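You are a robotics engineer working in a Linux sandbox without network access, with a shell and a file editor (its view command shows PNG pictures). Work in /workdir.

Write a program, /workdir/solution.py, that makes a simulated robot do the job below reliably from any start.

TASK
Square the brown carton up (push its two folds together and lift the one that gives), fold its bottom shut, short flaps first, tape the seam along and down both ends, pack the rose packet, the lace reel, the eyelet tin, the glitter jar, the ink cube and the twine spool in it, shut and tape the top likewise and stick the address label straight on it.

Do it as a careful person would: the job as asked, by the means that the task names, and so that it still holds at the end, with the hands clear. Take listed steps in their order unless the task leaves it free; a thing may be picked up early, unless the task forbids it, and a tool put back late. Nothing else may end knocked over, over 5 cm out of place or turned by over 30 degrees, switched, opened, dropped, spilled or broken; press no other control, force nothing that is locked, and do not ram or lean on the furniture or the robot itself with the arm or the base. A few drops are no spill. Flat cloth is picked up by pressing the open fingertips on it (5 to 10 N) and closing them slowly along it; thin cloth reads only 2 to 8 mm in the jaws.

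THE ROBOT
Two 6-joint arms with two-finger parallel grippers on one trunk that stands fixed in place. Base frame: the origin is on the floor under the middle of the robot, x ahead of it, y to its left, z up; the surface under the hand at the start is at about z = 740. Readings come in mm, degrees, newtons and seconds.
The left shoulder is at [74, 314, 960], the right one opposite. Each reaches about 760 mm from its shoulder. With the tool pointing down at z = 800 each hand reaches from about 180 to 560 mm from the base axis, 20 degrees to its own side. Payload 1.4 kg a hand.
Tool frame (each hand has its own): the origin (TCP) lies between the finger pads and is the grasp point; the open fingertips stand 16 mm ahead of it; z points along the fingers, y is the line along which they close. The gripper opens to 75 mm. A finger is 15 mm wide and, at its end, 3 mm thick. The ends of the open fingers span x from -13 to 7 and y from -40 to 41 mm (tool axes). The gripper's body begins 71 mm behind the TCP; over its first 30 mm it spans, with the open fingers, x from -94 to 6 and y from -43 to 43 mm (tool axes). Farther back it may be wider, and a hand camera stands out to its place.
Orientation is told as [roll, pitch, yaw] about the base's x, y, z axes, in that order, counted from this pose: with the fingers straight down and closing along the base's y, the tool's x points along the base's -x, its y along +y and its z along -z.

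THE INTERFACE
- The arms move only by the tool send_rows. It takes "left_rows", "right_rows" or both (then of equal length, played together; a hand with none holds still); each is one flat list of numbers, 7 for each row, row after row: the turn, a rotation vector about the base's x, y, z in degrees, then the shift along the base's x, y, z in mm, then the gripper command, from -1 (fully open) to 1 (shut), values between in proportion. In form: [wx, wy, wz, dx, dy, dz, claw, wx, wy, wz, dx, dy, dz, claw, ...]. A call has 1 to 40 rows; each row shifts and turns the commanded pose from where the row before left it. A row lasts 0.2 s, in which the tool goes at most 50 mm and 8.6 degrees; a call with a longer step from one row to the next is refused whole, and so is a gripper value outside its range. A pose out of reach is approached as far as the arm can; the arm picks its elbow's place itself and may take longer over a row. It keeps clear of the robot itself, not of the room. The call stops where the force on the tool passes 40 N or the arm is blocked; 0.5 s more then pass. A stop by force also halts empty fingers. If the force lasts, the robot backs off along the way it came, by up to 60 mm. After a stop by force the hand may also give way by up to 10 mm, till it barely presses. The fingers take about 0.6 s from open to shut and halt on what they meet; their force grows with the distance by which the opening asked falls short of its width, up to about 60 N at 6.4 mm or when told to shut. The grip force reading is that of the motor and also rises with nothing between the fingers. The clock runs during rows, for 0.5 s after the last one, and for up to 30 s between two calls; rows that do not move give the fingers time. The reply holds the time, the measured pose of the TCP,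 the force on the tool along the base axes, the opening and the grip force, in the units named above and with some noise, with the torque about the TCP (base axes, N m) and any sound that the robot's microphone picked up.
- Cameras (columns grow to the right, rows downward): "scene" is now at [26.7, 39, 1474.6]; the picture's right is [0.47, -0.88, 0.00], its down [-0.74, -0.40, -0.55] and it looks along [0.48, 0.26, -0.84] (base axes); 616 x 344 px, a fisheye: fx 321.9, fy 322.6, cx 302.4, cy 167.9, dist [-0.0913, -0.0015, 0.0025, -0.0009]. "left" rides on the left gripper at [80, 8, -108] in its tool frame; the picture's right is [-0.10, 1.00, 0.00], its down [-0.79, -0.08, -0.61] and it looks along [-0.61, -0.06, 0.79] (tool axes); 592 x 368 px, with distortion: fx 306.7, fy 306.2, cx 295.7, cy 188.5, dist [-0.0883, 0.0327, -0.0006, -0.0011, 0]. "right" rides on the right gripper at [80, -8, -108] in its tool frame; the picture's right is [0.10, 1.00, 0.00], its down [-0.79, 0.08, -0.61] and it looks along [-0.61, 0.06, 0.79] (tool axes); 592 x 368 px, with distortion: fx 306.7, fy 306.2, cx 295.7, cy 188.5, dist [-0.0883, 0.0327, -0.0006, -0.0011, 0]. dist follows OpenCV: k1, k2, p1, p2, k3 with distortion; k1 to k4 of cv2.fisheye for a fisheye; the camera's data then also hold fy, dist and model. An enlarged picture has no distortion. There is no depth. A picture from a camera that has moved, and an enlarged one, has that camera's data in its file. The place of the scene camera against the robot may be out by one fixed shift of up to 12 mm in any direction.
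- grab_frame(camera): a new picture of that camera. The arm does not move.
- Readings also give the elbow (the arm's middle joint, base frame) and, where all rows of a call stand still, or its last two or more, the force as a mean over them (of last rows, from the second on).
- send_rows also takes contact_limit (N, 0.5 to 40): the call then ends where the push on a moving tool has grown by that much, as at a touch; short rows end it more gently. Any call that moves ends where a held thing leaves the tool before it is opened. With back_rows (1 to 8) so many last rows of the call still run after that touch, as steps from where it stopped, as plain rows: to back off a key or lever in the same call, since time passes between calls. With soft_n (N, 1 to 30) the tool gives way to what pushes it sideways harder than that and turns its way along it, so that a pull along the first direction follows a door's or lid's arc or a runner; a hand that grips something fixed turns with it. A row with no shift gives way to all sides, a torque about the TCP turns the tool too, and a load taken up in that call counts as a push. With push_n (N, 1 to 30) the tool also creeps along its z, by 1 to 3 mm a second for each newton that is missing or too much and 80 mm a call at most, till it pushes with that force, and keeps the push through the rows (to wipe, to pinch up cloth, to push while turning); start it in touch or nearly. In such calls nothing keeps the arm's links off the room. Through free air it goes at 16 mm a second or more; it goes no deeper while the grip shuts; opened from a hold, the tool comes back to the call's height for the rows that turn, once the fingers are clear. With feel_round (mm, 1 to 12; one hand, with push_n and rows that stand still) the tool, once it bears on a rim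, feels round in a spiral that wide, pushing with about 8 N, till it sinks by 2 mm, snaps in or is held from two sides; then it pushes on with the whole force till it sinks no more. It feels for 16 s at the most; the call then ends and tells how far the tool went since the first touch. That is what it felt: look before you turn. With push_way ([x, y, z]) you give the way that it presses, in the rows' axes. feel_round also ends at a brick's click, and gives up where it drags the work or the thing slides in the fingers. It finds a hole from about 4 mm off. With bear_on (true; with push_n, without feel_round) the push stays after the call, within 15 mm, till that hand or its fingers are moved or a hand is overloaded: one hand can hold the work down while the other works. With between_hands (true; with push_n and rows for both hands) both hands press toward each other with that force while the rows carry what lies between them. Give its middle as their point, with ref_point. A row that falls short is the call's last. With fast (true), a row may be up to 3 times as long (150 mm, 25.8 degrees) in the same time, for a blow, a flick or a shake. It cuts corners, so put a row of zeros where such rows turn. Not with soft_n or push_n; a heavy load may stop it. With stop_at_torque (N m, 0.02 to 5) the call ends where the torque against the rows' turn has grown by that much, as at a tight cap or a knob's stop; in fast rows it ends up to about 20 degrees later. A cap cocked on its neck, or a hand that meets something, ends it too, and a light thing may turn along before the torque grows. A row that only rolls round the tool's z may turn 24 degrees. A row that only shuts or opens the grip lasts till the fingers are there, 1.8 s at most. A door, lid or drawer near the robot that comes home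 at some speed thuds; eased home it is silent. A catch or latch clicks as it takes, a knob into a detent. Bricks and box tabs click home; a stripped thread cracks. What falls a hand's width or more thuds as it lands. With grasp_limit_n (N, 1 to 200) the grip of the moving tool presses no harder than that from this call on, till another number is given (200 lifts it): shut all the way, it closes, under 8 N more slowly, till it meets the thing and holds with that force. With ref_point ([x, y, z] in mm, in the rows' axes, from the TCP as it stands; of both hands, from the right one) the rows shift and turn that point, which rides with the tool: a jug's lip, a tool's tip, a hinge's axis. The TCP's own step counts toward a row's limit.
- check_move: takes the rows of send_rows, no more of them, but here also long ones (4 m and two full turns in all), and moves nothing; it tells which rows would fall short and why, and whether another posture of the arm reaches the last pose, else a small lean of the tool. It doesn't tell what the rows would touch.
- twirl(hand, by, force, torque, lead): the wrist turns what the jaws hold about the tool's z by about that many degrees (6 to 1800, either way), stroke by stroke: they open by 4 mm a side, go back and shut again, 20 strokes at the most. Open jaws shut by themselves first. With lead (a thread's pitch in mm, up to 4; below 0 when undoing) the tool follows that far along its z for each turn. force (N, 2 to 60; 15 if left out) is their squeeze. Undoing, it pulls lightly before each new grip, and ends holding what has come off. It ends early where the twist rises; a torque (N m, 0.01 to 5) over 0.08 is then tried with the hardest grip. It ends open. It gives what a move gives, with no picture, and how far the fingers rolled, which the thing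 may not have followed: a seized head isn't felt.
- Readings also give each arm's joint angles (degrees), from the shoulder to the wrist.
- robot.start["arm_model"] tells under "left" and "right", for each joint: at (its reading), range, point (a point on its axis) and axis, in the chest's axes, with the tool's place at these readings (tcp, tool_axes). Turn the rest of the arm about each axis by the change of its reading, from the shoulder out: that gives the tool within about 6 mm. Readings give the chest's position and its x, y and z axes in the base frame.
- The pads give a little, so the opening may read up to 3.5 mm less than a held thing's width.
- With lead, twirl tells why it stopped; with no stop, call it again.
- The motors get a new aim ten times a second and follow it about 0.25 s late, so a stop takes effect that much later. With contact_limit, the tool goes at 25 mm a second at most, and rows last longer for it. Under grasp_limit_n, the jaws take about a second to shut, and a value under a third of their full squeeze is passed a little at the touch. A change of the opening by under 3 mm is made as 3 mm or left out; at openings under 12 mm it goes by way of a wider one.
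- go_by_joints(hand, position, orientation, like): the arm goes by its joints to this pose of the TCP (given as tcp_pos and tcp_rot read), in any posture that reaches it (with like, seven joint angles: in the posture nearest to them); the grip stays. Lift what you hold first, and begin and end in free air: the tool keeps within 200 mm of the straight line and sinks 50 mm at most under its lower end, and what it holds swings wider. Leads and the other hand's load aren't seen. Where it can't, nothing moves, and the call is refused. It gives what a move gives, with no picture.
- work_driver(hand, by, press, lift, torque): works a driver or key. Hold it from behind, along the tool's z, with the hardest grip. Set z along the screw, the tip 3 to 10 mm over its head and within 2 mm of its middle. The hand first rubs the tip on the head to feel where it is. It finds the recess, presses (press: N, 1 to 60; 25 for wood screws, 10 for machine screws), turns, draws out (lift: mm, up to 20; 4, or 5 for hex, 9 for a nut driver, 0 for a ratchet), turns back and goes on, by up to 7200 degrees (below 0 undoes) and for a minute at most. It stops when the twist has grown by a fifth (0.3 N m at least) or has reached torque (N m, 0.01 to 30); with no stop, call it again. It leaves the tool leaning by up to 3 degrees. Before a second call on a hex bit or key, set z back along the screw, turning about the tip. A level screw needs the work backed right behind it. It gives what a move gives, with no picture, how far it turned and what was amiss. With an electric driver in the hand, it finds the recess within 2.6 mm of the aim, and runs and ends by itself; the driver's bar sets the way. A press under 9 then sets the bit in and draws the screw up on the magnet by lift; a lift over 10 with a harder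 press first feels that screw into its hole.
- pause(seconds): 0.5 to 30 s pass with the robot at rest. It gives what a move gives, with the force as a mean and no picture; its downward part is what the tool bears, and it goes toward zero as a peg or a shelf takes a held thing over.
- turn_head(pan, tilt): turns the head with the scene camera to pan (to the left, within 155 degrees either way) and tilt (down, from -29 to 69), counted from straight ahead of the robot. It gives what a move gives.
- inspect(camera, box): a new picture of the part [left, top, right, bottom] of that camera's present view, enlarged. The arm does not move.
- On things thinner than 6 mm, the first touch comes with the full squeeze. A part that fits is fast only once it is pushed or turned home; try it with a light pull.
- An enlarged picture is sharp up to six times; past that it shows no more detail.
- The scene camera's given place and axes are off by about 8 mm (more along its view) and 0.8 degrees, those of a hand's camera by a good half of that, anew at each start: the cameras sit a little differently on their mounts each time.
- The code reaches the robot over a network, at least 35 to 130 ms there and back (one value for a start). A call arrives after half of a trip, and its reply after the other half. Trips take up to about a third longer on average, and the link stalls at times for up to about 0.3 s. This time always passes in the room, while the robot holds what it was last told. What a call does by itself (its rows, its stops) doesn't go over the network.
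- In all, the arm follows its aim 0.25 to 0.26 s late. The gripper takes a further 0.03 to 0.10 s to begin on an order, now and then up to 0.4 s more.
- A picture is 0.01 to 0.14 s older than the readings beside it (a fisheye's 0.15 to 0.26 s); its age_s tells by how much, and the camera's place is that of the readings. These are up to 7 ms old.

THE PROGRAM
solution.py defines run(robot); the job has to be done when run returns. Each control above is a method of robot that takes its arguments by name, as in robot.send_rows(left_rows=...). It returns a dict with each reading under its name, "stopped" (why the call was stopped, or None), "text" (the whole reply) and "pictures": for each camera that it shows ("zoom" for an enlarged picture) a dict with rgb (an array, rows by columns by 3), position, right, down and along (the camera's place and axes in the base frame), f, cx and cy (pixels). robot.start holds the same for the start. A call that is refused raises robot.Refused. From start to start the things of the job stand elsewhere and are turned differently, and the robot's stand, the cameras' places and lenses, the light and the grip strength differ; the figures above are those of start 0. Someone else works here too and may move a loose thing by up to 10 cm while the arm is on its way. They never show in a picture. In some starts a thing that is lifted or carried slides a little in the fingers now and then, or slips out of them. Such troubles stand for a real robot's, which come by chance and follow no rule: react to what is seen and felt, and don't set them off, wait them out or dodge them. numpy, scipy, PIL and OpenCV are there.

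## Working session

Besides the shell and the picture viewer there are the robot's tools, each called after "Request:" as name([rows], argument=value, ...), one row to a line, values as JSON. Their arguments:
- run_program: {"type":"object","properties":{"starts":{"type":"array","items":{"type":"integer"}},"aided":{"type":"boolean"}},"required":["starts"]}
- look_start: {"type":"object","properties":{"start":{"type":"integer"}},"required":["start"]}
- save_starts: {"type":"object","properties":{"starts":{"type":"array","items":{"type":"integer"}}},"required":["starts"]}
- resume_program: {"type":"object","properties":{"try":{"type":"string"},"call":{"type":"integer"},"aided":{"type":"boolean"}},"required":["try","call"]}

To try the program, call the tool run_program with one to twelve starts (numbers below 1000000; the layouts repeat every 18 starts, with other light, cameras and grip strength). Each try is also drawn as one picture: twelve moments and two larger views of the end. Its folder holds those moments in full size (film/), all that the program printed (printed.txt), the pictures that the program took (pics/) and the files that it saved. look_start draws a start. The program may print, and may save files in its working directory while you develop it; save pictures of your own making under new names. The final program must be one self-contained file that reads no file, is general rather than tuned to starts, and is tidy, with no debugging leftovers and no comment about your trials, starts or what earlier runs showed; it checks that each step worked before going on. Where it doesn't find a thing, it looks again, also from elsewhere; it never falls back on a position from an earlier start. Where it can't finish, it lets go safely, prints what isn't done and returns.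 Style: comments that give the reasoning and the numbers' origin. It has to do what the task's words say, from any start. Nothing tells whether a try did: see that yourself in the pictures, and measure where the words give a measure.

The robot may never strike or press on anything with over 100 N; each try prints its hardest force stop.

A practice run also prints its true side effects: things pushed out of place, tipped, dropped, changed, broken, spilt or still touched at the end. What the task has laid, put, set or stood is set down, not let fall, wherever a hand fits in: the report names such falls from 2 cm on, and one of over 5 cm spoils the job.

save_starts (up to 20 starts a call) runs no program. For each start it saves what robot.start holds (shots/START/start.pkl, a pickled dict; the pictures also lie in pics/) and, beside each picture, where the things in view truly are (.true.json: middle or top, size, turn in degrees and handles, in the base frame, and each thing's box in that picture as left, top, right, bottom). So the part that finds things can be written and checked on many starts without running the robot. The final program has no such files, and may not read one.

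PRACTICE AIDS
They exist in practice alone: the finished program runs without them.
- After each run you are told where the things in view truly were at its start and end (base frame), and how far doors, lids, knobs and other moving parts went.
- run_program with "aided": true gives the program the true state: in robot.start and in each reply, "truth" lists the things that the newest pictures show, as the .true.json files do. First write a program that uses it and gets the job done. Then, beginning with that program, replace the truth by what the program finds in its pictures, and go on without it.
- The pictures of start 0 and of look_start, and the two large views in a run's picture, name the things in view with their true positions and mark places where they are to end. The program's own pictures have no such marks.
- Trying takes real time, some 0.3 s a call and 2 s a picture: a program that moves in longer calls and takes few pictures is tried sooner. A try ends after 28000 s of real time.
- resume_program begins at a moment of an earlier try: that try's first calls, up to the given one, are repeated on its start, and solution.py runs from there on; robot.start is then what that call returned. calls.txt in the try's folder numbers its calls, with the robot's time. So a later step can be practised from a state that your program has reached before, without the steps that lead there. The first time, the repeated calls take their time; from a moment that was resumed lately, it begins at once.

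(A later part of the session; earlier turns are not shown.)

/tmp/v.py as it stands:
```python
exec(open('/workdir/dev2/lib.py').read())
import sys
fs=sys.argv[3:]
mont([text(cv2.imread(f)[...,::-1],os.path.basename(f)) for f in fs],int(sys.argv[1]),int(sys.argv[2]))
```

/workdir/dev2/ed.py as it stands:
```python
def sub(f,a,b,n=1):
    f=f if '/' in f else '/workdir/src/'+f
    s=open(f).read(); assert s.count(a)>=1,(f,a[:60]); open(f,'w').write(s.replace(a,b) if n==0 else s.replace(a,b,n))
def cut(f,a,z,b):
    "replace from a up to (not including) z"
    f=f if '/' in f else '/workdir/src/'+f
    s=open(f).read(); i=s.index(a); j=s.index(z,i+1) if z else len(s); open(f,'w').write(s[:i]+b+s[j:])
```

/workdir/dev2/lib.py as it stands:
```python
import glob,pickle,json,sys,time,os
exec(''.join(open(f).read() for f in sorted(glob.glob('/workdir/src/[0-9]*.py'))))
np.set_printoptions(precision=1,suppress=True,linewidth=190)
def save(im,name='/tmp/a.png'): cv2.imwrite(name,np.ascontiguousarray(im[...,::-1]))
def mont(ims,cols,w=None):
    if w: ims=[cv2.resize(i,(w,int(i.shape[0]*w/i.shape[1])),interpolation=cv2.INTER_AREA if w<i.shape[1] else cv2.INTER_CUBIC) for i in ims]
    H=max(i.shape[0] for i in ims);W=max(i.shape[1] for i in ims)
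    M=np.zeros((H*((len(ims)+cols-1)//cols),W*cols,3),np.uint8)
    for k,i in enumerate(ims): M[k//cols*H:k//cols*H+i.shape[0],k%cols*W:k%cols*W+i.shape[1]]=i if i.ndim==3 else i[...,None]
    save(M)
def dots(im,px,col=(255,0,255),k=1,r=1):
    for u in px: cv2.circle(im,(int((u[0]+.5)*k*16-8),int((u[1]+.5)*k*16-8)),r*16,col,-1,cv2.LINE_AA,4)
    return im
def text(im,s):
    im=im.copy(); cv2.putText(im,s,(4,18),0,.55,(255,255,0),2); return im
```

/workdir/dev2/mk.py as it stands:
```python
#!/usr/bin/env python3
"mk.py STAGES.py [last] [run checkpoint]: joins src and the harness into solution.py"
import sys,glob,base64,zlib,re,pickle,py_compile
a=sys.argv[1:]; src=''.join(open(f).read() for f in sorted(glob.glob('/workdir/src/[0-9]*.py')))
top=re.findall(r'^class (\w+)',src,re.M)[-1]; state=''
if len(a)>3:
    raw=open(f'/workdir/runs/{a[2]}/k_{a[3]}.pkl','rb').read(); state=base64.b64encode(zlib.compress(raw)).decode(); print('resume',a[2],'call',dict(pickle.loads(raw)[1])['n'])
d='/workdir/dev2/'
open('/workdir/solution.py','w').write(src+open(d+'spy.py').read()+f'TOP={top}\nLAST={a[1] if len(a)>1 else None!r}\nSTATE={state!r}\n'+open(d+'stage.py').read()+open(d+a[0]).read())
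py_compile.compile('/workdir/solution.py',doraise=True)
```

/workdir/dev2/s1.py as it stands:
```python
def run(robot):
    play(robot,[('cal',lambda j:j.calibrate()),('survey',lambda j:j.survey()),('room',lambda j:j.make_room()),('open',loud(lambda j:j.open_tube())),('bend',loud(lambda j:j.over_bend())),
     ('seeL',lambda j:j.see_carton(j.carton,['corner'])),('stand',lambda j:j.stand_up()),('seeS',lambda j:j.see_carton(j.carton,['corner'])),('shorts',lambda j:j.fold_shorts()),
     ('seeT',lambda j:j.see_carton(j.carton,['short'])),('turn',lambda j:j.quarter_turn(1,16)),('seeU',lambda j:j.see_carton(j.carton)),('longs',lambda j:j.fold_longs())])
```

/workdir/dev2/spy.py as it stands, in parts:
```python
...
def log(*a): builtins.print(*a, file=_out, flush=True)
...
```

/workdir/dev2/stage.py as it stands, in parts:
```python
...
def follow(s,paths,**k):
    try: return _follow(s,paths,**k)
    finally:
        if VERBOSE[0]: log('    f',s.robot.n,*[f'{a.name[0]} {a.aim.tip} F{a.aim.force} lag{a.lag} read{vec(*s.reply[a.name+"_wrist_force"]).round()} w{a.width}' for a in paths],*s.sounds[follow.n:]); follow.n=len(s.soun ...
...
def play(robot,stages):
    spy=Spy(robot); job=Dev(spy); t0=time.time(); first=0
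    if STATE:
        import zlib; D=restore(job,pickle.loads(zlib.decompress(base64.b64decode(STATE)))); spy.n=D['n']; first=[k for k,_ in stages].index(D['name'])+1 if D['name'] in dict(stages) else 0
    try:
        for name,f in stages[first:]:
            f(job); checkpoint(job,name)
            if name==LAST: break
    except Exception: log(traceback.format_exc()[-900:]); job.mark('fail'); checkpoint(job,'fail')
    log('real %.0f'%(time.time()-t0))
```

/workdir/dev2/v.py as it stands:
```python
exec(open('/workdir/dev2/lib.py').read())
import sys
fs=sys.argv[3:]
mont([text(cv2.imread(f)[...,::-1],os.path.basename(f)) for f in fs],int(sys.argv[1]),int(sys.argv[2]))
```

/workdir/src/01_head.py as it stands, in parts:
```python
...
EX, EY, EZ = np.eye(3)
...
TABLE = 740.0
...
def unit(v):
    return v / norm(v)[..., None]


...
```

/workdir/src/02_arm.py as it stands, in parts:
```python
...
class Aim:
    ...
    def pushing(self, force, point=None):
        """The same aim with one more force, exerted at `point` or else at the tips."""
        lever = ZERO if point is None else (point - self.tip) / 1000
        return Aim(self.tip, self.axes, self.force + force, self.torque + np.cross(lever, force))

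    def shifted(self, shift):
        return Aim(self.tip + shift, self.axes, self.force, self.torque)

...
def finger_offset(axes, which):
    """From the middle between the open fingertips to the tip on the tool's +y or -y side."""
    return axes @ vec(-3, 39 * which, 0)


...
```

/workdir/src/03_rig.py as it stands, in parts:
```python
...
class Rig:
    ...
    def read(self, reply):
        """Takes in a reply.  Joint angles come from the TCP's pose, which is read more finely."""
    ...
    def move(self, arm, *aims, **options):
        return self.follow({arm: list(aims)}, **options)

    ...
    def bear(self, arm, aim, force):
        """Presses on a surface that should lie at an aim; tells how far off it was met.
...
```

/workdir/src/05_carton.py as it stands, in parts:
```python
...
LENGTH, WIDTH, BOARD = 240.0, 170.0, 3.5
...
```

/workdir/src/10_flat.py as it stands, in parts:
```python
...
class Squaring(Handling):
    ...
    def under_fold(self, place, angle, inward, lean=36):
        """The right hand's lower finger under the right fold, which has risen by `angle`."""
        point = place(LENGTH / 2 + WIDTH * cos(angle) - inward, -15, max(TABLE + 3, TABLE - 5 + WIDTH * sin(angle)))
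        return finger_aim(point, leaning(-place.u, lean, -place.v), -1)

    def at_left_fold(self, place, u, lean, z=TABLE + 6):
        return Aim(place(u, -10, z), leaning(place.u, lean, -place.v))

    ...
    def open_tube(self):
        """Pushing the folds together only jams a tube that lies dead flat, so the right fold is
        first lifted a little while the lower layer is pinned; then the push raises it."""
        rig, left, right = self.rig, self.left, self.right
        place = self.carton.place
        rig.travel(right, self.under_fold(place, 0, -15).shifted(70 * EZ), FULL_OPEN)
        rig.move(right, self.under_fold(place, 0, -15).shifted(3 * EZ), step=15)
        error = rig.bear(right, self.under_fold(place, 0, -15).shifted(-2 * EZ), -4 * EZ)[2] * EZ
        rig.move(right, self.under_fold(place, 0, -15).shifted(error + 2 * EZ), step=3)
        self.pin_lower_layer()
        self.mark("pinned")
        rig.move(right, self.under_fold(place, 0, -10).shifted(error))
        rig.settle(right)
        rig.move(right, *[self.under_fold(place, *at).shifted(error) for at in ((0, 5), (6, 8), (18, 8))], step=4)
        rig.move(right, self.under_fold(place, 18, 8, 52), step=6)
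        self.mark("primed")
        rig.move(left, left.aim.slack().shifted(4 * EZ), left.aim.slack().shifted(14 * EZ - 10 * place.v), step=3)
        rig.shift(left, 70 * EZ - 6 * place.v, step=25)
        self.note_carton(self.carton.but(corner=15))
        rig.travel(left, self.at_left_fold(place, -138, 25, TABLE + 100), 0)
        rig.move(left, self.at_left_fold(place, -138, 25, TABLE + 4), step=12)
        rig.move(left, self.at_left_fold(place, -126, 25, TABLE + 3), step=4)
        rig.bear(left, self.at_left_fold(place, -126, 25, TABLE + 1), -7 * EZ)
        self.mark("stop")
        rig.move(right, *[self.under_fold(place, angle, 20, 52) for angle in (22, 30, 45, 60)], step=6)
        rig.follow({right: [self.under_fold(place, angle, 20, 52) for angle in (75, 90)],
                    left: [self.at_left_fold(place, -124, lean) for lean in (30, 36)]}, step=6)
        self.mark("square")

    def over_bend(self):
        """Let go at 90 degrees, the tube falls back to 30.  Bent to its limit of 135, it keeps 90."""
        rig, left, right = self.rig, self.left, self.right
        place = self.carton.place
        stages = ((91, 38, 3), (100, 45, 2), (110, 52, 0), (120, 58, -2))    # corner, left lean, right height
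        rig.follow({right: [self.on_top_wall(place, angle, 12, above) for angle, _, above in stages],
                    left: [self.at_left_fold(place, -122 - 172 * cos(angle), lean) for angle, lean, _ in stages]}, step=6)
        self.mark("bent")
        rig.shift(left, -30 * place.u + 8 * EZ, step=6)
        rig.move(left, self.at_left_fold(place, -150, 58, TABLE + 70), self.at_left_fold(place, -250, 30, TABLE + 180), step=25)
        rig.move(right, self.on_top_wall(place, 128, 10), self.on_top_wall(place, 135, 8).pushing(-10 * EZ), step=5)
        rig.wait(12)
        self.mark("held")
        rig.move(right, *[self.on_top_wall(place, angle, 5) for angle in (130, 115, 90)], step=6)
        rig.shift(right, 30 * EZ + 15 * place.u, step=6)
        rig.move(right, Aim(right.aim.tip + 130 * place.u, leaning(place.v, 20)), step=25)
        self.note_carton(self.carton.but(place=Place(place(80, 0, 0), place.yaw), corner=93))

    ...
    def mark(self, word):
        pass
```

```bash
cd /workdir/runs; ls | tr '\n' ' '; for r in 021 025; do cat ${r}_start0/out.txt | cut -c1-210; done; cat ../dev/e11.py | head -40
```

```text
002_start0 003_start0 004_start0 005_start0 006_start0 007_start0 008_start0 009_start0 010_start0 011_start0 012_start0 013_start0 014_start0 015_start0 016_start0 017_start0 018_start0 019_start0 020_start0 021_start0 022_start0 023_start0 024_start0 025_start0 026_start0 027_start0 028_start0 029_start0 030_start0 031_start0 032_start0 033_start0 034_start0 035_start0 036_start0 037_start0 038_start0 039_start0 040_start0 041_start0 042_start0 043_start0 044_start0 045_start0 046_start0 047_start0 048_start0 049_start0 050_start0 051_start0 051_start1 051_start14 051_start17 051_start4 051_start8 052_start0 052_start4 053_start0 053_start4 054_start11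 054_start8 055_start0 055_start4 056_start0 057_start0 058_start0 a t58 [407.0, 45.0, 750.0] -89.0 4 lw=7.1 bw=172.9 | l [394.  169.8 739. ] e [0. 0. 0.] F [0.0, 4.1, 10.8] w 0.0 | r [ 397.6 -217.6  813.1] e [0. 0. 0.] F [-0.5, 0.4, -0.5] w 75.0
l18 t60 [407.0, 52.0, 752.0] -89.0 5 lw=7.1 bw=172.9 | l [393.3 169.6 737.6] e [-0.7 -0.1  3.6] F [0.4, 6.8, 17.9] w 0.0 | r [ 398.4 -196.8  805.9] e [-0.3 -7.  -3.5] F [2.5, -7.0, -0.6] w 75.0
l25 t62 [407.0, 53.0, 758.0] -89.0 8 bw=172.9 lw=7.1 | l [393.3 169.6 737.6] e [-0.7 -0.1  3.6] F [1.1, 6.1, 16.9] w 0.0 | r [ 397.9 -191.6  819. ] e [-0.7 -9.7 -3.9] F [-1.9, -4.3, -1.4] w 75.0
l35 t64 [407.0, 53.0, 763.0] -90.0 10 lw=9.7 bw=170.3 | l [393.3 169.6 737.6] e [-0.7 -0.1  3.6] F [1.6, 7.2, 19.1] w 0.0 | r [ 395.7 -184.7  843.5] e [ -2.7 -13.6  -5. ] F [1.0, -7.4, 0.0] w 75.0
l50 t66 [407.0, 51.0, 750.0] -90.0 4 lw=41.1 bw=138.9 | l [393.3 169.6 737.6] e [-0.7 -0.1  3.6] F [1.1, 7.5, 18.9] w 0.0 | r [ 396.7 -152.4  875.9] e [-1.2 -9.6 -2.2] F [-3.9, -4.5, -1.1] w 75.0
l70 t69 [406.0, 49.0, 746.0] -90.0 2 lw=67.4 bw=112.6 | l [393.3 169.5 737.6] e [-0.7 -0.2  3.6] F [0.9, 6.8, 18.2] w 0.0 | r [394.4 -95.1 905.1] e [-2.6 -2.5  0.8] F [-4.2, -3.9, -0.2] w 75.0
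l90 t72 [405.0, 50.0, 746.0] -91.0 1 lw=89.2 bw=90.8 | l [393.7 169.8 738. ] e [-0.3  0.   4. ] F [0.6, 11.3, 16.8] w 0.0 | r [393.9 -37.4 915.1] e [-2.2 -3.   0.5] F [-5.6, -4.7, -2.0] w 75.0
l70 t74 [406.0, 51.0, 747.0] -90.0 2 lw=66.2 bw=113.8 | l [393.6 169.7 738. ] e [-0.3 -0.1  4. ] F [0.7, 12.5, 17.6] w 0.0 | r [394.7 -97.2 905.9] e [-2.4  1.4  1.5] F [3.6, 1.5, 0.5] w 75.0
l50 t77 [407.0, 51.0, 742.0] -90.0 0 lw=49.2 bw=130.8 | l [393.6 169.7 738. ] e [-0.3 -0.1  4. ] F [0.8, 11.9, 17.8] w 0.0 | r [ 397.3 -147.4  875.8] e [-0.8  2.3  1. ] F [4.3, -0.6, 0.1] w 75.0
l30 t80 [407.0, 51.0, 742.0] -90.0 0 bw=150.4 lw=29.6 | l [393.7 169.7 738. ] e [-0.3 -0.1  4.1] F [0.4, 12.2, 18.4] w 0.0 | r [ 397.  -184.8  832.1] e [-1.7  2.9  2.5] F [-4.9, -0.4, 0.4] w 75.0
l90 t87 [406.0, 50.0, 747.0] -90.0 2 lw=88.3 bw=91.7 | l [393.7 169.7 737.9] e [-0.3 -0.1  4. ] F [-0.6, 12.1, 17.9] w 0.0 | r [394.1 -37.  918.1] e [-2.  -2.5  3.5] F [-5.7, -5.5, -2.4] w 75.0
l110 t90 [406.0, 51.0, 747.0] -91.0 2 lw=111.1 bw=68.9 rw=111.1 | l [394.4 170.4 738.1] e [0.4 0.6 4.1] F [-1.1, 11.4, 12.7] w 0.0 | r [393.9  23.5 906.6] e [-1.2 -0.2  2.3] F [-3.3, -4.2, 0.2] w 75.0
l80 t94 [407.0, 51.0, 743.0] -90.0 1 lw=79 bw=101 | l [394.5 169.9 738.2] e [0.5 0.1 4.2] F [-1.2, 11.3, 10.6] w 0.0 | r [395.5 -68.8 913. ] e [-1.1  1.2  1. ] F [2.8, 0.8, -0.5] w 75.0
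l50 t98 [407.0, 51.0, 742.0] -90.0 0 bw=130.2 lw=49.8 | l [394.5 169.2 738.3] e [ 0.5 -0.5  4.4] F [-0.4, 9.8, 11.9] w 0.0 | r [ 395.2 -146.8  876.1] e [-2.8  2.9  1.3] F [6.0, 1.1, 0.4] w 75.0
l30 t100 [407.0, 50.0, 742.0] -90.0 0 lw=34.8 bw=145.2 | l [394.4 169.1 738.2] e [ 0.4 -0.6  4.3] F [-0.6, 9.3, 11.1] w 0.0 | r [ 397.8 -185.4  834.2] e [-0.9  2.3  4.6] F [-1.1, 0.0, 1.7] w 75.0
n t111 [407.0, 50.0, 742.0] -90.0 0 lw=34.6 bw=145.4
a t72 [405.0, 50.0, 746.0] -91.0 1 lw=89.2 bw=90.8 rw=89.2 | l [393.8 169.6 738.2] e [0. 0. 0.] F [0.6, 12.4, 17.8] w 0.0 | r [394.  -37.5 915.1] e [0. 0. 0.] F [-4.9, -4.4, -1.3] w 75.0
[-41.1   1.1   1.1] [14.9  0.6 -0.8]
l91 t73 [407.0, 50.0, 746.0] -90.0 1 lw=89.8 bw=90.2 rw=89.8 | r [397.1 -34.8 915.3] e [1.  3.3 2.5] F [-4.3, -3.3, 0.6] w 75.0 | l [394.2 169.5 739.1] e [ 0.3  2.9 -6.9] F [0.1, 6.8, 5.6] w 0.0
  stopped: stopped in row 5 (left hand): the force on the tool passed its limit at 48 N (the readings are from after the stop); the commanded pose is now the measured one
l100 t75 [406.0, 45.0, 744.0] -89.0 1 lw=92.7 bw=87.3 rw=92.7 | r [396.2 -35.1 913.2] e [0. 0. 0.] F [-1.0, -1.6, 0.3] w 75.0 | l [393.1 166.7 739.7] e [0. 0. 0.] F [2.1, 2.6, 2.8] w 0.0
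  stopped: stopped in row 6 (left hand): the force on the tool passed its limit at 49 N (the readings are from after the stop); the commanded pose is now the measured one
l110 t77 [406.0, 45.0, 743.0] -89.0 1 lw=94.9 bw=85.1 rw=94.9 | r [394.2 -30.9 908.8] e [0. 0. 0.] F [0.2, -1.4, 2.0] w 75.0 | l [393.  166.2 739.7] e [0. 0. 0.] F [2.8, 6.5, 6.0] w 0.0
  stopped: stopped in row 6 (left hand): the force on the tool passed its limit at 48 N (the readings are from after the stop); the commanded pose is now the measured one
l120 t78 [405.0, 45.0, 743.0] -90.0 1 lw=98 bw=82 rw=98 | r [392.7 -24.1 906.4] e [0. 0. 0.] F [-4.8, -3.0, 0.2] w 75.0 | l [393.  166.  739.8] e [0. 0. 0.] F [2.0, 5.9, 5.7] w 0.0
b t80 [406.0, 47.0, 742.0] -90.0 0 lw=96.4 bw=83.6 rw=96.4 | l [391.5 191.4 744.1] e [-1.5 -4.6 -0.7] F [0.2, 0.3, -1.0] w 0.0 | r [392.8 -24.7 906.2] e [ 0.  -0.7 -0.2] F [-3.3, -2.3, 0.3] w 75.0
l130 t85 [406.0, 47.0, 742.0] -90.0 0 bw=73.9 rw=106.1 lw=106.1 | r [392.7  -7.1 893.6] e [-3.4 31.4 21.2] F [-1.0, 4.0, 23.2] w 75.0
l140 t86 [409.0, -31.0, 742.0] -90.0 0 rw=135 bw=45 lw=135 | r [397.6 -17.9 859.4] e [ 1.5 20.9  6.2] F [2.0, 4.0, 8.4] w 75.0
l150 t88 [409.0, -31.0, 742.0] -90.0 0 bw=45 rw=135 lw=135 | r [393.8 -16.7 851.7] e [-2.4 22.2 19.7] F [0.1, -4.2, 28.1] w 75.0
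  stopped: stopped in row 3 (right hand): the force on the tool passed its limit at 48 N (the readings are from after the stop); the commanded pose is now the measured one
l160 t89 [407.0, -30.0, 742.0] -90.0 0 bw=45 rw=135 lw=135 | r [392.2  -9.6 859. ] e [0. 0. 0.] F [-2.2, -5.2, 10.2] w 75.0
  stopped: stopped in row 7 (right hand): the force on the tool passed its limit at 44 N (the readings are from after the stop); the commanded pose is now the measured one
l168 t92 [405.0, -28.0, 742.0] -91.0 0 bw=45 rw=135 lw=135 | r [388.9  -7.5 858.7] e [0. 0. 0.] F [-2.8, -3.6, 10.9] w 75.0
  stopped: stopped in row 8 (right hand): the force on the tool passed its limit at 46 N (the readings are from after the stop); the commanded pose is now the measured one
r160 t94 [401.0, -25.0, 742.0] -92.0 0 rw=135 bw=45 lw=135 | r [384.3  -5.6 858.4] e [0. 0. 0.] F [-1.8, -3.8, 12.3] w 75.0
r150 t96 [401.0, -25.0, 742.0] -92.0 0 bw=45 rw=135 lw=135 | r [383.2 -10.  849.9] e [-12.9  28.9  17.9] F [1.4, 0.3, 33.7] w 75.0
r135 t98 [407.0, -40.0, 742.0] -92.0 0 bw=45 rw=135 lw=135 | r [392.8 -24.9 864.3] e [-3.3 14.  -3.4] F [-5.5, -0.5, 6.7] w 75.0
r120 t100 [410.0, -51.0, 742.0] -92.0 0 bw=52.1 rw=127.9 lw=127.9 | r [396.4 -42.1 884.2] e [  0.3  -3.2 -10.8] F [4.8, 3.7, 1.0] w 75.0
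r100 t102 [410.0, -51.0, 742.0] -92.0 0 bw=65.1 rw=114.9 lw=114.9 | r [396.  -42.7 904.1] e [ -0.1  -3.8 -11.3] F [-0.2, -1.5, -1.1] w 75.0
  unreachable right [396.1 -38.9 956.4] [34.5 48.  42.  90.  90.  34.5] -2.000690712852716
  unreachable right [396.1 -38.9 961.4] [34.5 48.6 39.8 91.7 90.  34.5] -3.6584805952652744
c t104 [410.0, -51.0, 742.0] -92.0 0 bw=86.2 lw=93.8 rw=93.8
d t114 [410.0, -51.0, 742.0] -92.0 0 bw=86.4 lw=93.6 rw=93.6
def run(robot):
    b=CBot(robot); b.st('a',SIDE)
    b.tgo('left',b.tip('left')*[1,1,0]+[0,0,746],step=3)
    b.tplay({h:b.tl(h,b.ctip(h)+[0,-150,0],step=12) for h in SIDE}); b.st('b',SIDE,True)
    def to(th,dz=-3,du=0,tl=10):
        a=np.radians(th); RR=rpy(tl,0,0); oR=-39*RR[:,1]+3*RR[:,0]
        b.tgo('right',P(120+170*np.cos(a)+du-70,0,747+170*np.sin(a)+dz)+oR,RR,step=8,turn=3); b.st(f'l{th}',['right'],True)
    P=cframe(b); to(90,-4)
    b.tby('left',[0,130,60]);b.tby('left',[0,100,100])
    for m in (135,155,172):
        for th in range(105,m,15): to(th)
        to(m)
        for th in (m-20,m-40,90,70,50): 
            to(th,8,3)
        print('-')
        to(70,2,-2);to(90,-4)
```

```bash
cd /workdir/dev2; cat > /tmp/e.py <<'E'
exec(open('/workdir/dev2/ed.py').read())
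cut('10_flat.py','''        rig.bear(left, self.at_left_fold(place, -126''','''    def over_bend''','''        rig.bear(left, self.at_left_fold(place, -126, 25, TABLE + 1), -10 * EZ)
        self.mark("stop")
        # The fold would slide up a finger that leans far, so the hand rights itself to push.
        rig.move(right, self.under_fold(place, 18, 10, 32), step=6)
        stop = left.aim
        for angle, force in ((18, 7), (24, 10), (32, 8), (45, 5), (60, 4)):
            rig.follow({right: [self.on_right_fold(place, angle, force)], left: [stop.pushing(0.7 * force * place.u)]}, step=5)
            self.mark(f"a{angle}")
        rig.follow({right: [self.on_right_fold(place, angle, 3) for angle in (75, 90)],
                    left: [self.at_left_fold(place, -124, lean).pushing(2 * place.u) for lean in (30, 36)]}, step=6)
        self.mark("square")

''')
sub('10_flat.py','''    def at_left_fold''','''    def on_right_fold(self, place, angle, force):
        """The same finger as it pushes the right fold toward the left one."""
        aim = self.under_fold(place, angle, 12, 32)
        point = aim.tip + finger_offset(aim.axes, -1)
        return aim.pushing(force * unit(place(-LENGTH / 2, -15, TABLE) - point), point)

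    def at_left_fold''')
sub('/workdir/dev2/stage.py',"log(traceback.format_exc()[-900:])","log(*[l[:200] for l in traceback.format_exc().splitlines() if l.startswith('  File') or not l.startswith(' ')][-6:],sep='\\n')")
E
python3 /tmp/e.py; ./mk.py s1.py longs 058_start0 room
```

```text
resume 058_start0 call 117
```

Request:
resume_program(try="058_start0", call=117, aided=true)

```text
start 0: the program crashed; ended at 293 s after 47 calls; force stops 1, the hardest at 42 N; side effects: order box right is still touched; order box back is still touched; order box left is still touched; picture: runs/059_start0/film.png
truly, at the start (base frame, mm): brown carton middle [405.0, 35.0, 742.0], turned -90.0 degrees; rose packet middle [387.0, 220.0, 757.0], turned 75.0 degrees; brown carton inside top [360.0, 35.0, 828.0], turned -90.0 degrees; lace reel middle [267.0, 219.0, 753.0], turned 16.0 degrees; eyelet tin middle [332.0, 386.0, 753.0], turned 11.0 degrees; glitter jar middle [620.0, 325.0, 759.0], turned 45.0 degrees; ink cube middle [603.0, 218.0, 752.0], turned 109.0 degrees; twine spool middle [607.0, 117.0, 759.0], turned -140.0 degrees; address label middle [640.0, -180.0, 815.0], turned -90.0 degrees; brown carton back bottom flap middle [311.0, -135.0, 752.0], turned to 0.0 degrees (shut 90.0, open 0.0); brown carton front bottom flap middle [311.0, 35.0, 742.0], turned to 0.0 degrees (shut 90.0, open 0.0); brown carton left bottom flap middle [315.0, 70.0, 749.0], turned to 0.0 degrees (shut 90.0, open 0.0); brown carton back wall middle [405.0, -135.0, 752.0], turned to 178.0 degrees (shut 90.0, open 0.0); brown carton left wall middle [405.0, 70.0, 749.0], turned to 2.0 degrees (shut 90.0, open 0.0); brown carton back top flap middle [499.0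, -135.0, 752.0], turned to 0.0 degrees (shut 90.0, open 0.0); second stapler arm middle [417.0, 485.0, 781.0], turned to -0.0 degrees (shut 0.0, open 9.0)
truly, at the end (base frame, mm): brown carton middle [394.0, 58.0, 798.0], turned -89.0 degrees; rose packet middle [439.0, 373.0, 757.0], turned 11.0 degrees; brown carton inside top [351.0, 97.0, 876.0], turned -89.0 degrees; lace reel middle [267.0, 219.0, 753.0], turned 16.0 degrees; eyelet tin middle [332.0, 386.0, 753.0], turned 11.0 degrees; glitter jar middle [620.0, 325.0, 759.0], turned 45.0 degrees; ink cube middle [603.0, 218.0, 752.0], turned 109.0 degrees; address label middle [640.0, -180.0, 815.0], turned -90.0 degrees; brown carton right wall middle [398.0, -84.0, 931.0], turned to 39.0 degrees (shut 90.0, open 0.0); brown carton back wall middle [398.0, -9.0, 956.0], turned to 141.0 degrees (shut 90.0, open 0.0); brown carton right bottom flap middle [308.0, -85.0, 932.0], turned to -0.1 degrees (shut 90.0, open 0.0); brown carton left wall middle [394.0, 133.0, 823.0], turned to 39.0 degrees (shut 90.0, open 0.0); brown carton back bottom flap middle [304.0, -10.0, 957.0], turned to 0.4 degrees (shut 90.0, open 0.0); brown carton left bottom flap middle [304.0, 132.0, 824.0], turned to 0.6 degrees (shut 90.0, open 0.0); brown carton back top flap middle [491.0, -8.0, 955.0], turned to 0.0 degrees (shut 90.0, open 0.0); brown carton left top flap middle [484.0, 134.0, 822.0], turned to 0.0 degrees (shut 90.0, open 0.0)
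truly, parts that move: brown carton back bottom flap turns from 90 (shut) to 0 (open) degrees: 0 at the start, 0 to 0.4 on the way, 0.4 at the end; brown carton front bottom flap turns from 90 (shut) to 0 (open) degrees: 0 at the start, -0.1 to 0 on the way, -0.1 at the end; brown carton left bottom flap turns from 90 (shut) to 0 (open) degrees: 0 at the start, -0.2 to 0.9 on the way, 0.6 at the end; brown carton back wall turns from 90 (shut) to 0 (open) degrees: 178 at the start, 140.8 to 178 on the way, 141 at the end; brown carton left wall turns from 90 (shut) to 0 (open) degrees: 2 at the start, 2 to 39.3 on the way, 39 at the end; brown carton back top flap turns from 90 (shut) to 0 (open) degrees: 0 at the start, 0 to 0 on the way, 0 at the end; second stapler arm turns from 0 (shut) to 9 (open) degrees: -0 at the start, -0 to -0 on the way, -0 at the end; brown carton left top flap turns from 90 (shut) to 0 (open) degrees: 0 at the start, 0 to 0 on the way, 0 at the end
os(angle), lean) for angle, lean, _ in stages]}, step=6)
                ^^^^^^^^^^^^^^^^^^^^^^^^^^^^^^^^^^^^^^^^^^^^^^^^^^^^^^^^^^^^^^^^^^^^^^^^^^^^^^^^^^^^^^^^^^^^^^^^^^^^^^
  File "solution.py", line 1849, in follow
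    try: return _follow(s,paths,**k)
                ~~~~~~~^^^^^^^^^^^^^
  File "solution.py", line 419, in follow
    raise Trouble(f"a move was cut short ({self.reply['stopped'] or 'out of reach'})")
<run_path>.Trouble: a move was cut short (stopped in row 11 (right hand): the force on the tool passed its limit at 42 N (the readings are from after the stop); the commanded pose is now the measured one)

During handling of the above exception, another exception occurred:

Traceback (most recent call last):
  File "solution.py", line 1897, in run
    play(robot,[('cal',lambda j:j.calibrate()),('survey',lambda j:j.survey()),('room',lambda j:j.make_room()),('open',loud(lambda j:j.open_tube())),('bend',loud(lambda j:j.over_bend())),
    ~~~~^^^^^^^^^^^^^^^^^^^^^^^^^^^^^^^^^^^^^^^^^^^^^^^^^^^^^^^^^^^^^^^^^^^^^^^^^^^^^^^^^^^^^^^^^^^^^^^^^^^^^^^^^^^^^^^^^^^^^^^^^^^^^^^^^^^^^^^^^^^^^^^^^^^^^^^^^^^^^^^^^^^^^^^^^^^^^^^^^^
  File "solution.py", line 1894, in play
    except Exception: log(*[l[:200] for l in traceback.format_exc().splitlines() if l.startswith('  File') or not l.startswith(' ')][-6:],sep='\n'); job.mark('fail'); checkpoint(job,'fail')
                      ~~~^^^^^^^^^^^^^^^^^^^^^^^^^^^^^^^^^^^^^^^^^^^^^^^^^^^^^^^^^^^^^^^^^^^^^^^^^^^^^^^^^^^^^^^^^^^^^^^^^^^^^^^^^^^^^^^^^^^^^^^^^^
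TypeError: log() got an unexpected keyword argument 'sep'
```

```bash
cd /workdir; tail -n +17 runs/059_start0/out.txt
```

```text
    f 136 r [ 372.2 -238.   766.1] F[0. 0. 0.] lag[-0.  -0.9 -0.9] read[-3.  2.  2.] w75.0
    f 137 r [ 372.2 -238.   766.1] F[0. 0. 0.] lag[ 0.3  0.8 -0.5] read[ 2. -2. -2.] w75.0
    f 138 r [ 372.2 -238.   766.1] F[0. 0. 0.] lag[-0.9 -0.   0.4] read[ 3. -1. -2.] w75.0
    f 139 r [ 372.2 -238.   766.1] F[0. 0. 0.] lag[0.  0.  0.3] read[-1.  1.  0.] w75.0
    f 140 r [ 372.2 -211.7  810.6] F[0. 0. 0.] lag[-0.  -7.5 -7.1] read[-1. -3. -5.] w75.0
    f 141 r [ 372.2 -219.3  818.3] F[0. 0. 0.] lag[ 1.1 -6.6 -6.1] read[ 2. -2. -2.] w75.0
  @ primed 142 t257 [397.0, 35.0, 744.0] -89.0 1 lw=14.6 | l [-0.3 -1.5  0.5] F[ 1.  0. 12.] w74.2 | r [ 1.1 -6.6 -6.1] F[ 2. -2. -2.] w75.0
    f 143 l [285.   -1.9 782.4] F[0. 0. 0.] lag[ 0.9 -0.4  0.8] read[ 1. -0. -2.] w74.8
    f 144 l [279.   -1.9 852.4] F[0. 0. 0.] lag[-0.6 -0.1  0.5] read[ 1.  0. -1.] w74.8
    f 146 l [381.2 168.4 744. ] F[0. 0. 0.] lag[ 1.6  0.1 -1.6] read[-1. -1.  2.] w0.0
    f 147 l [381.1 156.4 743. ] F[0. 0. 0.] lag[ 1.   5.  -1.7] read[0. 6. 5.] w0.0
    f 148 l [381.1 156.4 739. ] F[ 0.  0. -3.] lag[-0.2  4.9  2. ] read[ 3.  7. 16.] w0.0
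    f 149 l [380.9 161.3 741. ] F[  0.   0. -10.] lag[0.6 0.8 0.3] read[ 0.  2. 15.] w0.0
  @ stop 150 t274 [394.0, 42.0, 751.0] -89.0 5 lw=4.8 | l [0.6 0.8 0.3] F[ 0.  2. 15.] w0.0 | r [ 1.  -2.8 -2.6] F[-1.  0. -0.] w75.0
    f 151 r [ 372.2 -208.2  808.2] F[0. 0. 0.] lag[-0.6 -1.9  0. ] read[-2. -1. -2.] w75.0
    f 152 r [ 372.2 -206.2  808.2] F[ 0.   6.9 -0.8] lag[-0.7 -4.  -1. ] read[ 0. -8. -0.] w75.0 l [380.9 161.3 741. ] F[ -0.   -4.9 -10. ] lag[0.8 1.3 0.8] read[ 0.  5. 13.] w0.0
  @ a18 153 t278 [394.0, 47.0, 752.0] -89.0 5 lw=4.8 | l [0.8 1.3 0.8] F[ 0.  5. 13.] w0.0 | r [-0.7 -4.  -1. ] F[ 0. -8. -0.] w75.0
    f 154 r [ 372.3 -199.8  824.8] F[ 0.   9.9 -1.7] lag[-0.5 10.   5.8] read[-2. -3.  1.] w75.0 l [380.9 161.3 741. ] F[ -0.  -7. -10.] lag[0.8 1.1 0.6] read[-2.  7. 12.] w0.0
  @ a24 155 t279 [393.0, 49.0, 765.0] -90.0 11 lw=4.8 | l [0.8 1.1 0.6] F[-2.  7. 12.] w0.0 | r [-0.5 10.   5.8] F[-2. -3.  1.] w75.0
    f 156 r [ 372.3 -188.7  845.8] F[ 0.   7.8 -1.8] lag[ 0.6 11.8  5.9] read[ 0. -2. -3.] w75.0 l [380.9 161.3 741. ] F[ -0.   -5.6 -10. ] lag[0.7 0.9 0.5] read[-1.  8. 15.] w0.0
  @ a32 157 t281 [394.0, 50.0, 773.0] -89.0 15 lw=4.8 | l [0.7 0.9 0.5] F[-1.  8. 15.] w0.0 | r [ 0.6 11.8  5.9] F[ 0. -2. -3.] w75.0
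    f 158 r [ 372.3 -164.7  875.9] F[ 0.   4.7 -1.6] lag[-0.   5.9  3.6] read[ 0. -2. -2.] w75.0 l [380.9 161.3 741. ] F[ -0.   -3.5 -10. ] lag[0.8 0.9 0.6] read[ 2.  4. 13.] w0.0
  @ a45 159 t284 [394.0, 53.0, 783.0] -89.0 20 lw=4.8 | l [0.8 0.9 0.6] F[ 2.  4. 13.] w0.0 | r [-0.   5.9  3.6] F[ 0. -2. -2.] w75.0
    f 160 r [ 372.4 -129.5  902.9] F[ 0.   3.6 -1.7] lag[0.3 2.9 2.5] read[ 1. -1. -1.] w75.0 l [380.9 161.3 741. ] F[ -0.   -2.8 -10. ] lag[0.9 0.6 0.7] read[-1.  5. 12.] w0.0
  @ a60 161 t286 [394.0, 58.0, 796.0] -89.0 27 lw=4.8 | l [0.9 0.6 0.7] F[-1.  5. 12.] w0.0 | r [0.3 2.9 2.5] F[ 1. -1. -1.] w75.0
    f 162 r [372.6 -44.5 925.7] F[ 0.   2.4 -1.8] lag[ -4.4 -28.1  -1.5] read[ -2. -26.  19.] w75.0 l [381.1 154.4 746. ] F[-0. -2.  0.] lag[ 0.9  7.9 -4.7] read[-2.  7.  3.] w0.0
  @ square 163 t290 [393.0, 53.0, 786.0] -90.0 21 lw=39.3 | l [ 0.9  7.9 -4.7] F[-2.  7.  3.] w0.0 | r [ -4.4 -28.1  -1.5] F[ -2. -26.  19.] w75.0
== open call 163 t290
   ! stopped 164 stopped in row 11 (right hand): the force on the tool passed its limit at 42 N (the readings are fro
    f 164 r [373.8 -56.1 948.6] F[0. 0. 0.] lag[0. 0. 0.] read[ 2. -9. 12.] w75.0 l [382.4 162.6 741.7] F[0. 0. 0.] lag[0. 0. 0.] read[0. 4. 4.] w0.0
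```

```bash
cd /workdir; sed -n '/^def run/,$p' runs/021_start0/solution.py; sed -n '/^def run/,$p' runs/020_start0/solution.py | tail -12; cat runs/020_start0/out.txt | cut -c1-200 | tail -22; cd runs/059_start0; python3 ../../dev2/v.py 2 700 m150* m153* m155* m161*
```

```text
def run(robot):
    b=CBot(robot); b.st('a',SIDE)
    b.tby('left',[0,0,-5])
    P=cframe(b)
    def to(th,tl,dz=-9,du=-3,ll=None):
        a=np.radians(th); RR=rpy(tl,0,0); oR=39*RR[:,1]+3*RR[:,0]
        p={'right':b.tl('right',P(120+170*np.cos(a)+du,-10,743.5+170*np.sin(a)+dz)+oR,RR,step=6,turn=3)}
        if ll: p['left']=b.tl('left',None,rpy(ll,0,0),turn=2)
        b.tplay(p); b.st(f'l{th}',SIDE,True)
    to(18,35,du=-15); to(25,25,du=-12); to(35,25,du=-8); to(50,20,du=-5); to(70,15); to(90,15,ll=-40)
    for th in (70,50,30): to(th,15,du=3)
    to(90,15); to(110,15,ll=-55)
    for th in (80,50,30): to(th,15,du=3)
    b.take(robot.pause(seconds=10)); b.st('n')
    b.tgo('right',P(120+170*np.cos(a)-8,-10,735+170*np.sin(a))+oR,RR,step=4,turn=3); b.st(f'h2',SIDE,True)
    b.tgo('left',pin+[0,0,4],R,step=3); b.st('i',SIDE,True)
    b.tby('left',[-8,0,10],step=3); b.st('i2',SIDE,True)
    b.tby('left',[-5,0,70]); P=cframe(b); b.st('j')
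    RL=rpy(-25,0,0)
    b.tj('left',P(-132,-10,850),RL,1); exact(b,'left',P(-132,-10,742),step=10); b.tby('left',[0,-6,0]);b.tby('left',[0,0,-7]); b.st('k',SIDE,True)
    P=cframe(b)
    for th in (22,30,45,60,75,90,100):
        a=np.radians(th); b.tplay({'right':b.tl('right',P(120+170*np.cos(a)-20,-10,735+170*np.sin(a))+oR,step=6),'left':b.tl('left',None,rpy(-25-max(0,th-60)*.5,0,0),turn=2)}); b.st(f'l{th}',SIDE,True)
    for d in (20,20,20,30,30):
        b.tby('right',[0,-d,0],step=6); b.st(f'm{d}',[],True)
    b.take(robot.pause(seconds=10)); b.st('n')
g t36 [408.0, 34.0, 742.0] -90.0 0 bw=178 lw=2 | l [308.1   2.9 766.3] e [13.5  1.7 15.7] F [-2.0, -1.4, 14.4] w 73.8 | r [ 395.9 -224.1  762.1] e [ 0.9 -3.7 -3.8] F [2.8, -6.6, 5.6] w 75.0
h6 t38 [408.0, 35.0, 742.0] -90.0 0 bw=176.5 lw=3.5 | l [308.4   3.3 766.4] e [13.8  2.1 15.8] F [-1.7, -1.4, 13.6] w 73.8 | r [ 396.5 -222.   766.6] e [ 1.5 -6.4 -9.1] F [0.4, -4.4, -1.7] w 75.0
h18 t40 [408.0, 37.0, 742.0] -89.0 0 bw=165 lw=15 | l [308.5   3.9 766.5] e [13.9  2.7 15.9] F [-0.2, -0.2, 14.0] w 74.0 | r [ 398.  -215.4  800.4] e [  3.   -7.2 -10.1] F [2.6, -4.6, -2.7] w 75.0
h2 t42 [408.0, 37.0, 742.0] -89.0 0 bw=164.8 lw=15.2 | l [308.5   3.9 766.5] e [13.9  2.7 15.9] F [-1.5, -1.0, 15.5] w 73.8 | r [ 398.  -221.8  809.1] e [ 3.  -6.1 -9.2] F [-2.8, 0.0, 0.2] w 75.0
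i t45 [409.0, 40.0, 744.0] -89.0 1 bw=167.3 lw=12.7 | l [313.    4.6 773.4] e [1.1 1.6 0.9] F [-0.8, 2.0, 0.7] w 74.5 | r [ 398.7 -220.   811. ] e [ 3.7 -4.3 -7.2] F [-1.5, -1.4, -0.6] w 75.0
i2 t47 [407.0, 44.0, 750.0] -89.0 4 bw=172.8 lw=7.2 | l [306.1   3.  783.7] e [ 2.2 -0.1  1.2] F [1.0, -3.7, -2.3] w 74.5 | r [ 397.6 -218.1  812.9] e [ 2.6 -2.4 -5.4] F [-0.8, -0.5, -0.2] w 75.0
j t48 [407.0, 44.0, 750.0] -89.0 4 bw=172.8 lw=7.2
k t58 [407.0, 45.0, 750.0] -89.0 4 lw=7.1 bw=172.9 | l [393.9 170.1 738.7] e [1.7 0.5 6.6] F [-0.6, 3.9, 10.9] w 0.0 | r [ 397.4 -217.5  813.1] e [ 2.4 -1.9 -5.2] F [-0.6, 0.0, 0.5] w 75.0
l22 t60 [408.0, 52.0, 756.0] -89.0 7 lw=7.1 bw=172.9 | l [393.8 170.  738.6] e [1.6 0.4 6.5] F [-1.2, 4.4, 11.6] w 0.0 | r [ 399.7 -190.9  823.4] e [ 1.2 -2.2 -6. ] F [2.9, -2.8, -0.5] w 75.0
l30 t61 [408.0, 53.0, 764.0] -89.0 11 bw=172.9 lw=7.1 | l [393.8 169.9 738.6] e [1.6 0.3 6.5] F [-0.4, 2.9, 10.6] w 0.0 | r [ 399.4 -179.1  844.8] e [ 1.1 -0.8 -5.9] F [4.3, -1.4, -2.6] w 75.0
l45 t63 [408.0, 56.0, 777.0] -89.0 17 bw=172.9 lw=7.1 | l [393.8 169.9 738.6] e [1.6 0.3 6.5] F [-0.9, 4.2, 10.9] w 0.0 | r [ 400.  -151.7  879.5] e [ 2.1 -0.4 -6.4] F [2.0, -1.3, -1.3] w 75.0
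l60 t66 [408.0, 60.0, 789.0] -89.0 23 bw=172.9 lw=7.1 | l [393.8 169.9 738.6] e [1.6 0.3 6.5] F [-1.4, 4.1, 10.7] w 0.0 | r [ 397.1 -114.6  908.2] e [-0.1  1.5 -4.7] F [2.3, -1.7, -1.1] w 75.0
l75 t68 [408.0, 57.0, 780.0] -89.0 19 bw=155 lw=25 | l [393.8 170.2 738.5] e [1.6 0.7 6.5] F [1.8, 6.3, 9.5] w 0.0 | r [397.8 -96.3 907.7] e [  1.3 -21.2 -22.3] F [0.4, -16.2, 4.8] w 75.0
l90 t70 [407.0, 56.0, 771.0] -89.0 14 bw=140.2 lw=39.8 | l [394.2 170.8 738.3] e [2.1 1.3 6.2] F [0.3, 8.8, 10.2] w 0.0 | r [394.5 -81.  896.5] e [ -1.2 -49.9 -39.2] F [-0.2, -33.2, 11.7] w 75.0
  stopped: stopped in row 2 (right hand): the force on the tool passed its limit at 48 N (the readings are from after the stop); the commanded pose is now the measured one
l100 t72 [406.0, 60.0, 775.0] -90.0 16 bw=145.4 lw=34.6 | l [394.4 174.5 739.3] e [0. 0. 0.] F [2.8, 6.1, 4.5] w 0.0 | r [394.  -83.7 895.6] e [0. 0. 0.] F [3.5, -4.2, 6.4] w 75.0
m20 t73 [406.0, 61.0, 779.0] -90.0 18 bw=154.6 lw=25.4
m20 t75 [406.0, 61.0, 778.0] -90.0 18 bw=158 lw=22
m20 t76 [406.0, 60.0, 774.0] -90.0 15 bw=158.1 lw=21.9
m30 t78 [407.0, 58.0, 766.0] -90.0 12 lw=21.8 bw=158.2
m30 t80 [407.0, 54.0, 742.0] -90.0 0 lw=2.9 bw=177.1
n t91 [407.0, 54.0, 742.0] -90.0 0 lw=2.9 bw=177.1
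```

View /tmp/a.png

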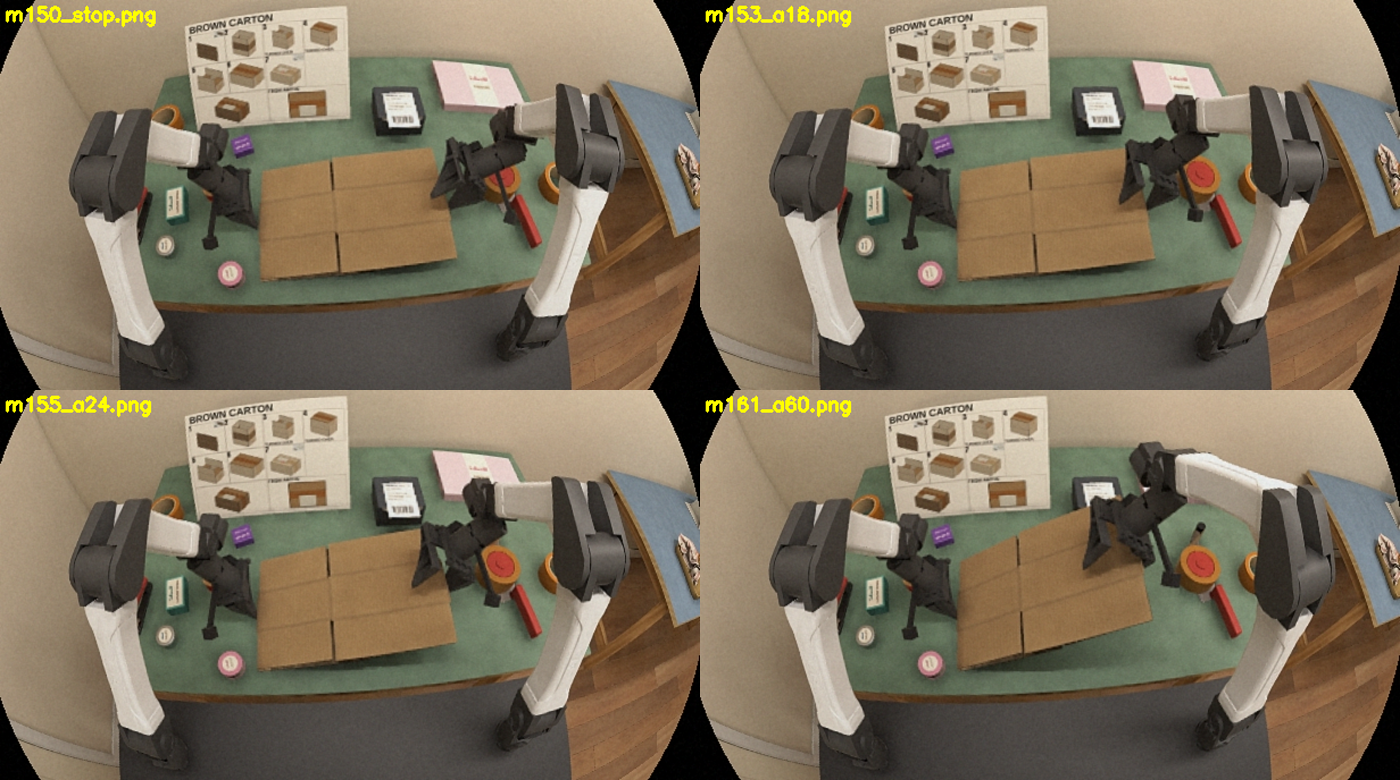

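```bash
cd /workdir/dev2; cat > /tmp/e.py <<'E'
exec(open('/workdir/dev2/ed.py').read())
cut('10_flat.py','''        # The fold would slide up''','''            self.mark(f"a{angle}")''','''        # The fold would slide up a finger that leans far, so the hand rights itself to push.
        stop = left.aim
        for angle, force, lean in ((18, 2, 32), (18, 5, 12), (24, 9, 12), (32, 8, 12), (45, 5, 12), (60, 4, 12)):
            rig.follow({right: [self.on_right_fold(place, angle, force, lean)],
                        left: [stop.pushing(0.7 * force * place.u)]}, step=5)
''')
sub('10_flat.py','def on_right_fold(self, place, angle, force):','def on_right_fold(self, place, angle, force, lean=12):')
sub('10_flat.py','self.under_fold(place, angle, 12, 32)','self.under_fold(place, angle, lean / 4 - 1, lean).shifted(-2 * EZ)')
sub('/workdir/dev2/stage.py',"log(*[l[:200] for l in traceback.format_exc().splitlines() if l.startswith('  File') or not l.startswith(' ')][-6:],sep='\\n')","log('\\n'.join([l[:200] for l in traceback.format_exc().splitlines() if l.startswith('  File') or not l.startswith(' ')][-6:]))")
E
python3 /tmp/e.py; ./mk.py s1.py longs 058_start0 room
```

```text
resume 058_start0 call 117
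```

Request:
resume_program(try="058_start0", call=117, aided=true)

```text
start 0: the program ran to its end; ended at 331 s after 62 calls; force stops 0; side effects: none; picture: runs/060_start0/film.png
truly, at the start (base frame, mm): brown carton middle [405.0, 35.0, 742.0], turned -90.0 degrees; rose packet middle [387.0, 220.0, 757.0], turned 75.0 degrees; brown carton inside top [360.0, 35.0, 828.0], turned -90.0 degrees; lace reel middle [267.0, 219.0, 753.0], turned 16.0 degrees; eyelet tin middle [332.0, 386.0, 753.0], turned 11.0 degrees; glitter jar middle [620.0, 325.0, 759.0], turned 45.0 degrees; ink cube middle [603.0, 218.0, 752.0], turned 109.0 degrees; twine spool middle [607.0, 117.0, 759.0], turned -140.0 degrees; address label middle [640.0, -180.0, 815.0], turned -90.0 degrees; brown carton back bottom flap middle [311.0, -135.0, 752.0], turned to 0.0 degrees (shut 90.0, open 0.0); brown carton front bottom flap middle [311.0, 35.0, 742.0], turned to 0.0 degrees (shut 90.0, open 0.0); brown carton left bottom flap middle [315.0, 70.0, 749.0], turned to 0.0 degrees (shut 90.0, open 0.0); brown carton back wall middle [405.0, -135.0, 752.0], turned to 178.0 degrees (shut 90.0, open 0.0); brown carton left wall middle [405.0, 70.0, 749.0], turned to 2.0 degrees (shut 90.0, open 0.0); brown carton back top flap middle [499.0, -135.0, 752.0], turned to 0.0 degrees (shut 90.0, open 0.0); second stapler arm middle [417.0, 485.0, 781.0], turned to -0.0 degrees (shut 0.0, open 9.0)
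truly, at the end (base frame, mm): brown carton middle [396.0, -50.0, 742.0], turned -89.0 degrees; rose packet middle [439.0, 373.0, 757.0], turned 11.0 degrees; brown carton inside top [351.0, -51.0, 828.0], turned -89.0 degrees; lace reel middle [267.0, 219.0, 753.0], turned 16.0 degrees; eyelet tin middle [332.0, 386.0, 753.0], turned 11.0 degrees; glitter jar middle [620.0, 325.0, 759.0], turned 45.0 degrees; ink cube middle [603.0, 218.0, 752.0], turned 109.0 degrees; twine spool middle [471.0, 277.0, 759.0], turned -124.0 degrees; address label middle [640.0, -180.0, 815.0], turned -90.0 degrees; second stapler arm middle [417.0, 485.0, 781.0], turned to -0.0 degrees (shut 0.0, open 9.0); parcel tape roll middle [435.0, -590.0, 764.0], turned -90.0 degrees; stapler middle [415.0, 485.0, 756.0], turned -5.0 degrees; red tape gun middle [419.0, -416.0, 769.0], turned 10.0 degrees
truly, parts that move: brown carton back bottom flap turns from 90 (shut) to 0 (open) degrees: 0 at the start, 0 to 0.5 on the way, 0.4 at the end; brown carton front bottom flap turns from 90 (shut) to 0 (open) degrees: 0 at the start, -0.1 to 0 on the way, 0 at the end; brown carton left bottom flap turns from 90 (shut) to 0 (open) degrees: 0 at the start, -0.1 to 0.9 on the way, 0.3 at the end; brown carton back wall turns from 90 (shut) to 0 (open) degrees: 178 at the start, 165.1 to 178 on the way, 178 at the end; brown carton left wall turns from 90 (shut) to 0 (open) degrees: 2 at the start, 2 to 14.9 on the way, 2 at the end; brown carton back top flap turns from 90 (shut) to 0 (open) degrees: 0 at the start, 0 to 0.2 on the way, 0.2 at the end; second stapler arm turns from 0 (shut) to 9 (open) degrees: -0 at the start, -0 to -0 on the way, -0 at the end; brown carton front top flap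 turns from 90 (shut) to 0 (open) degrees: 0 at the start, 0 to 0 on the way, 0 at the end
```

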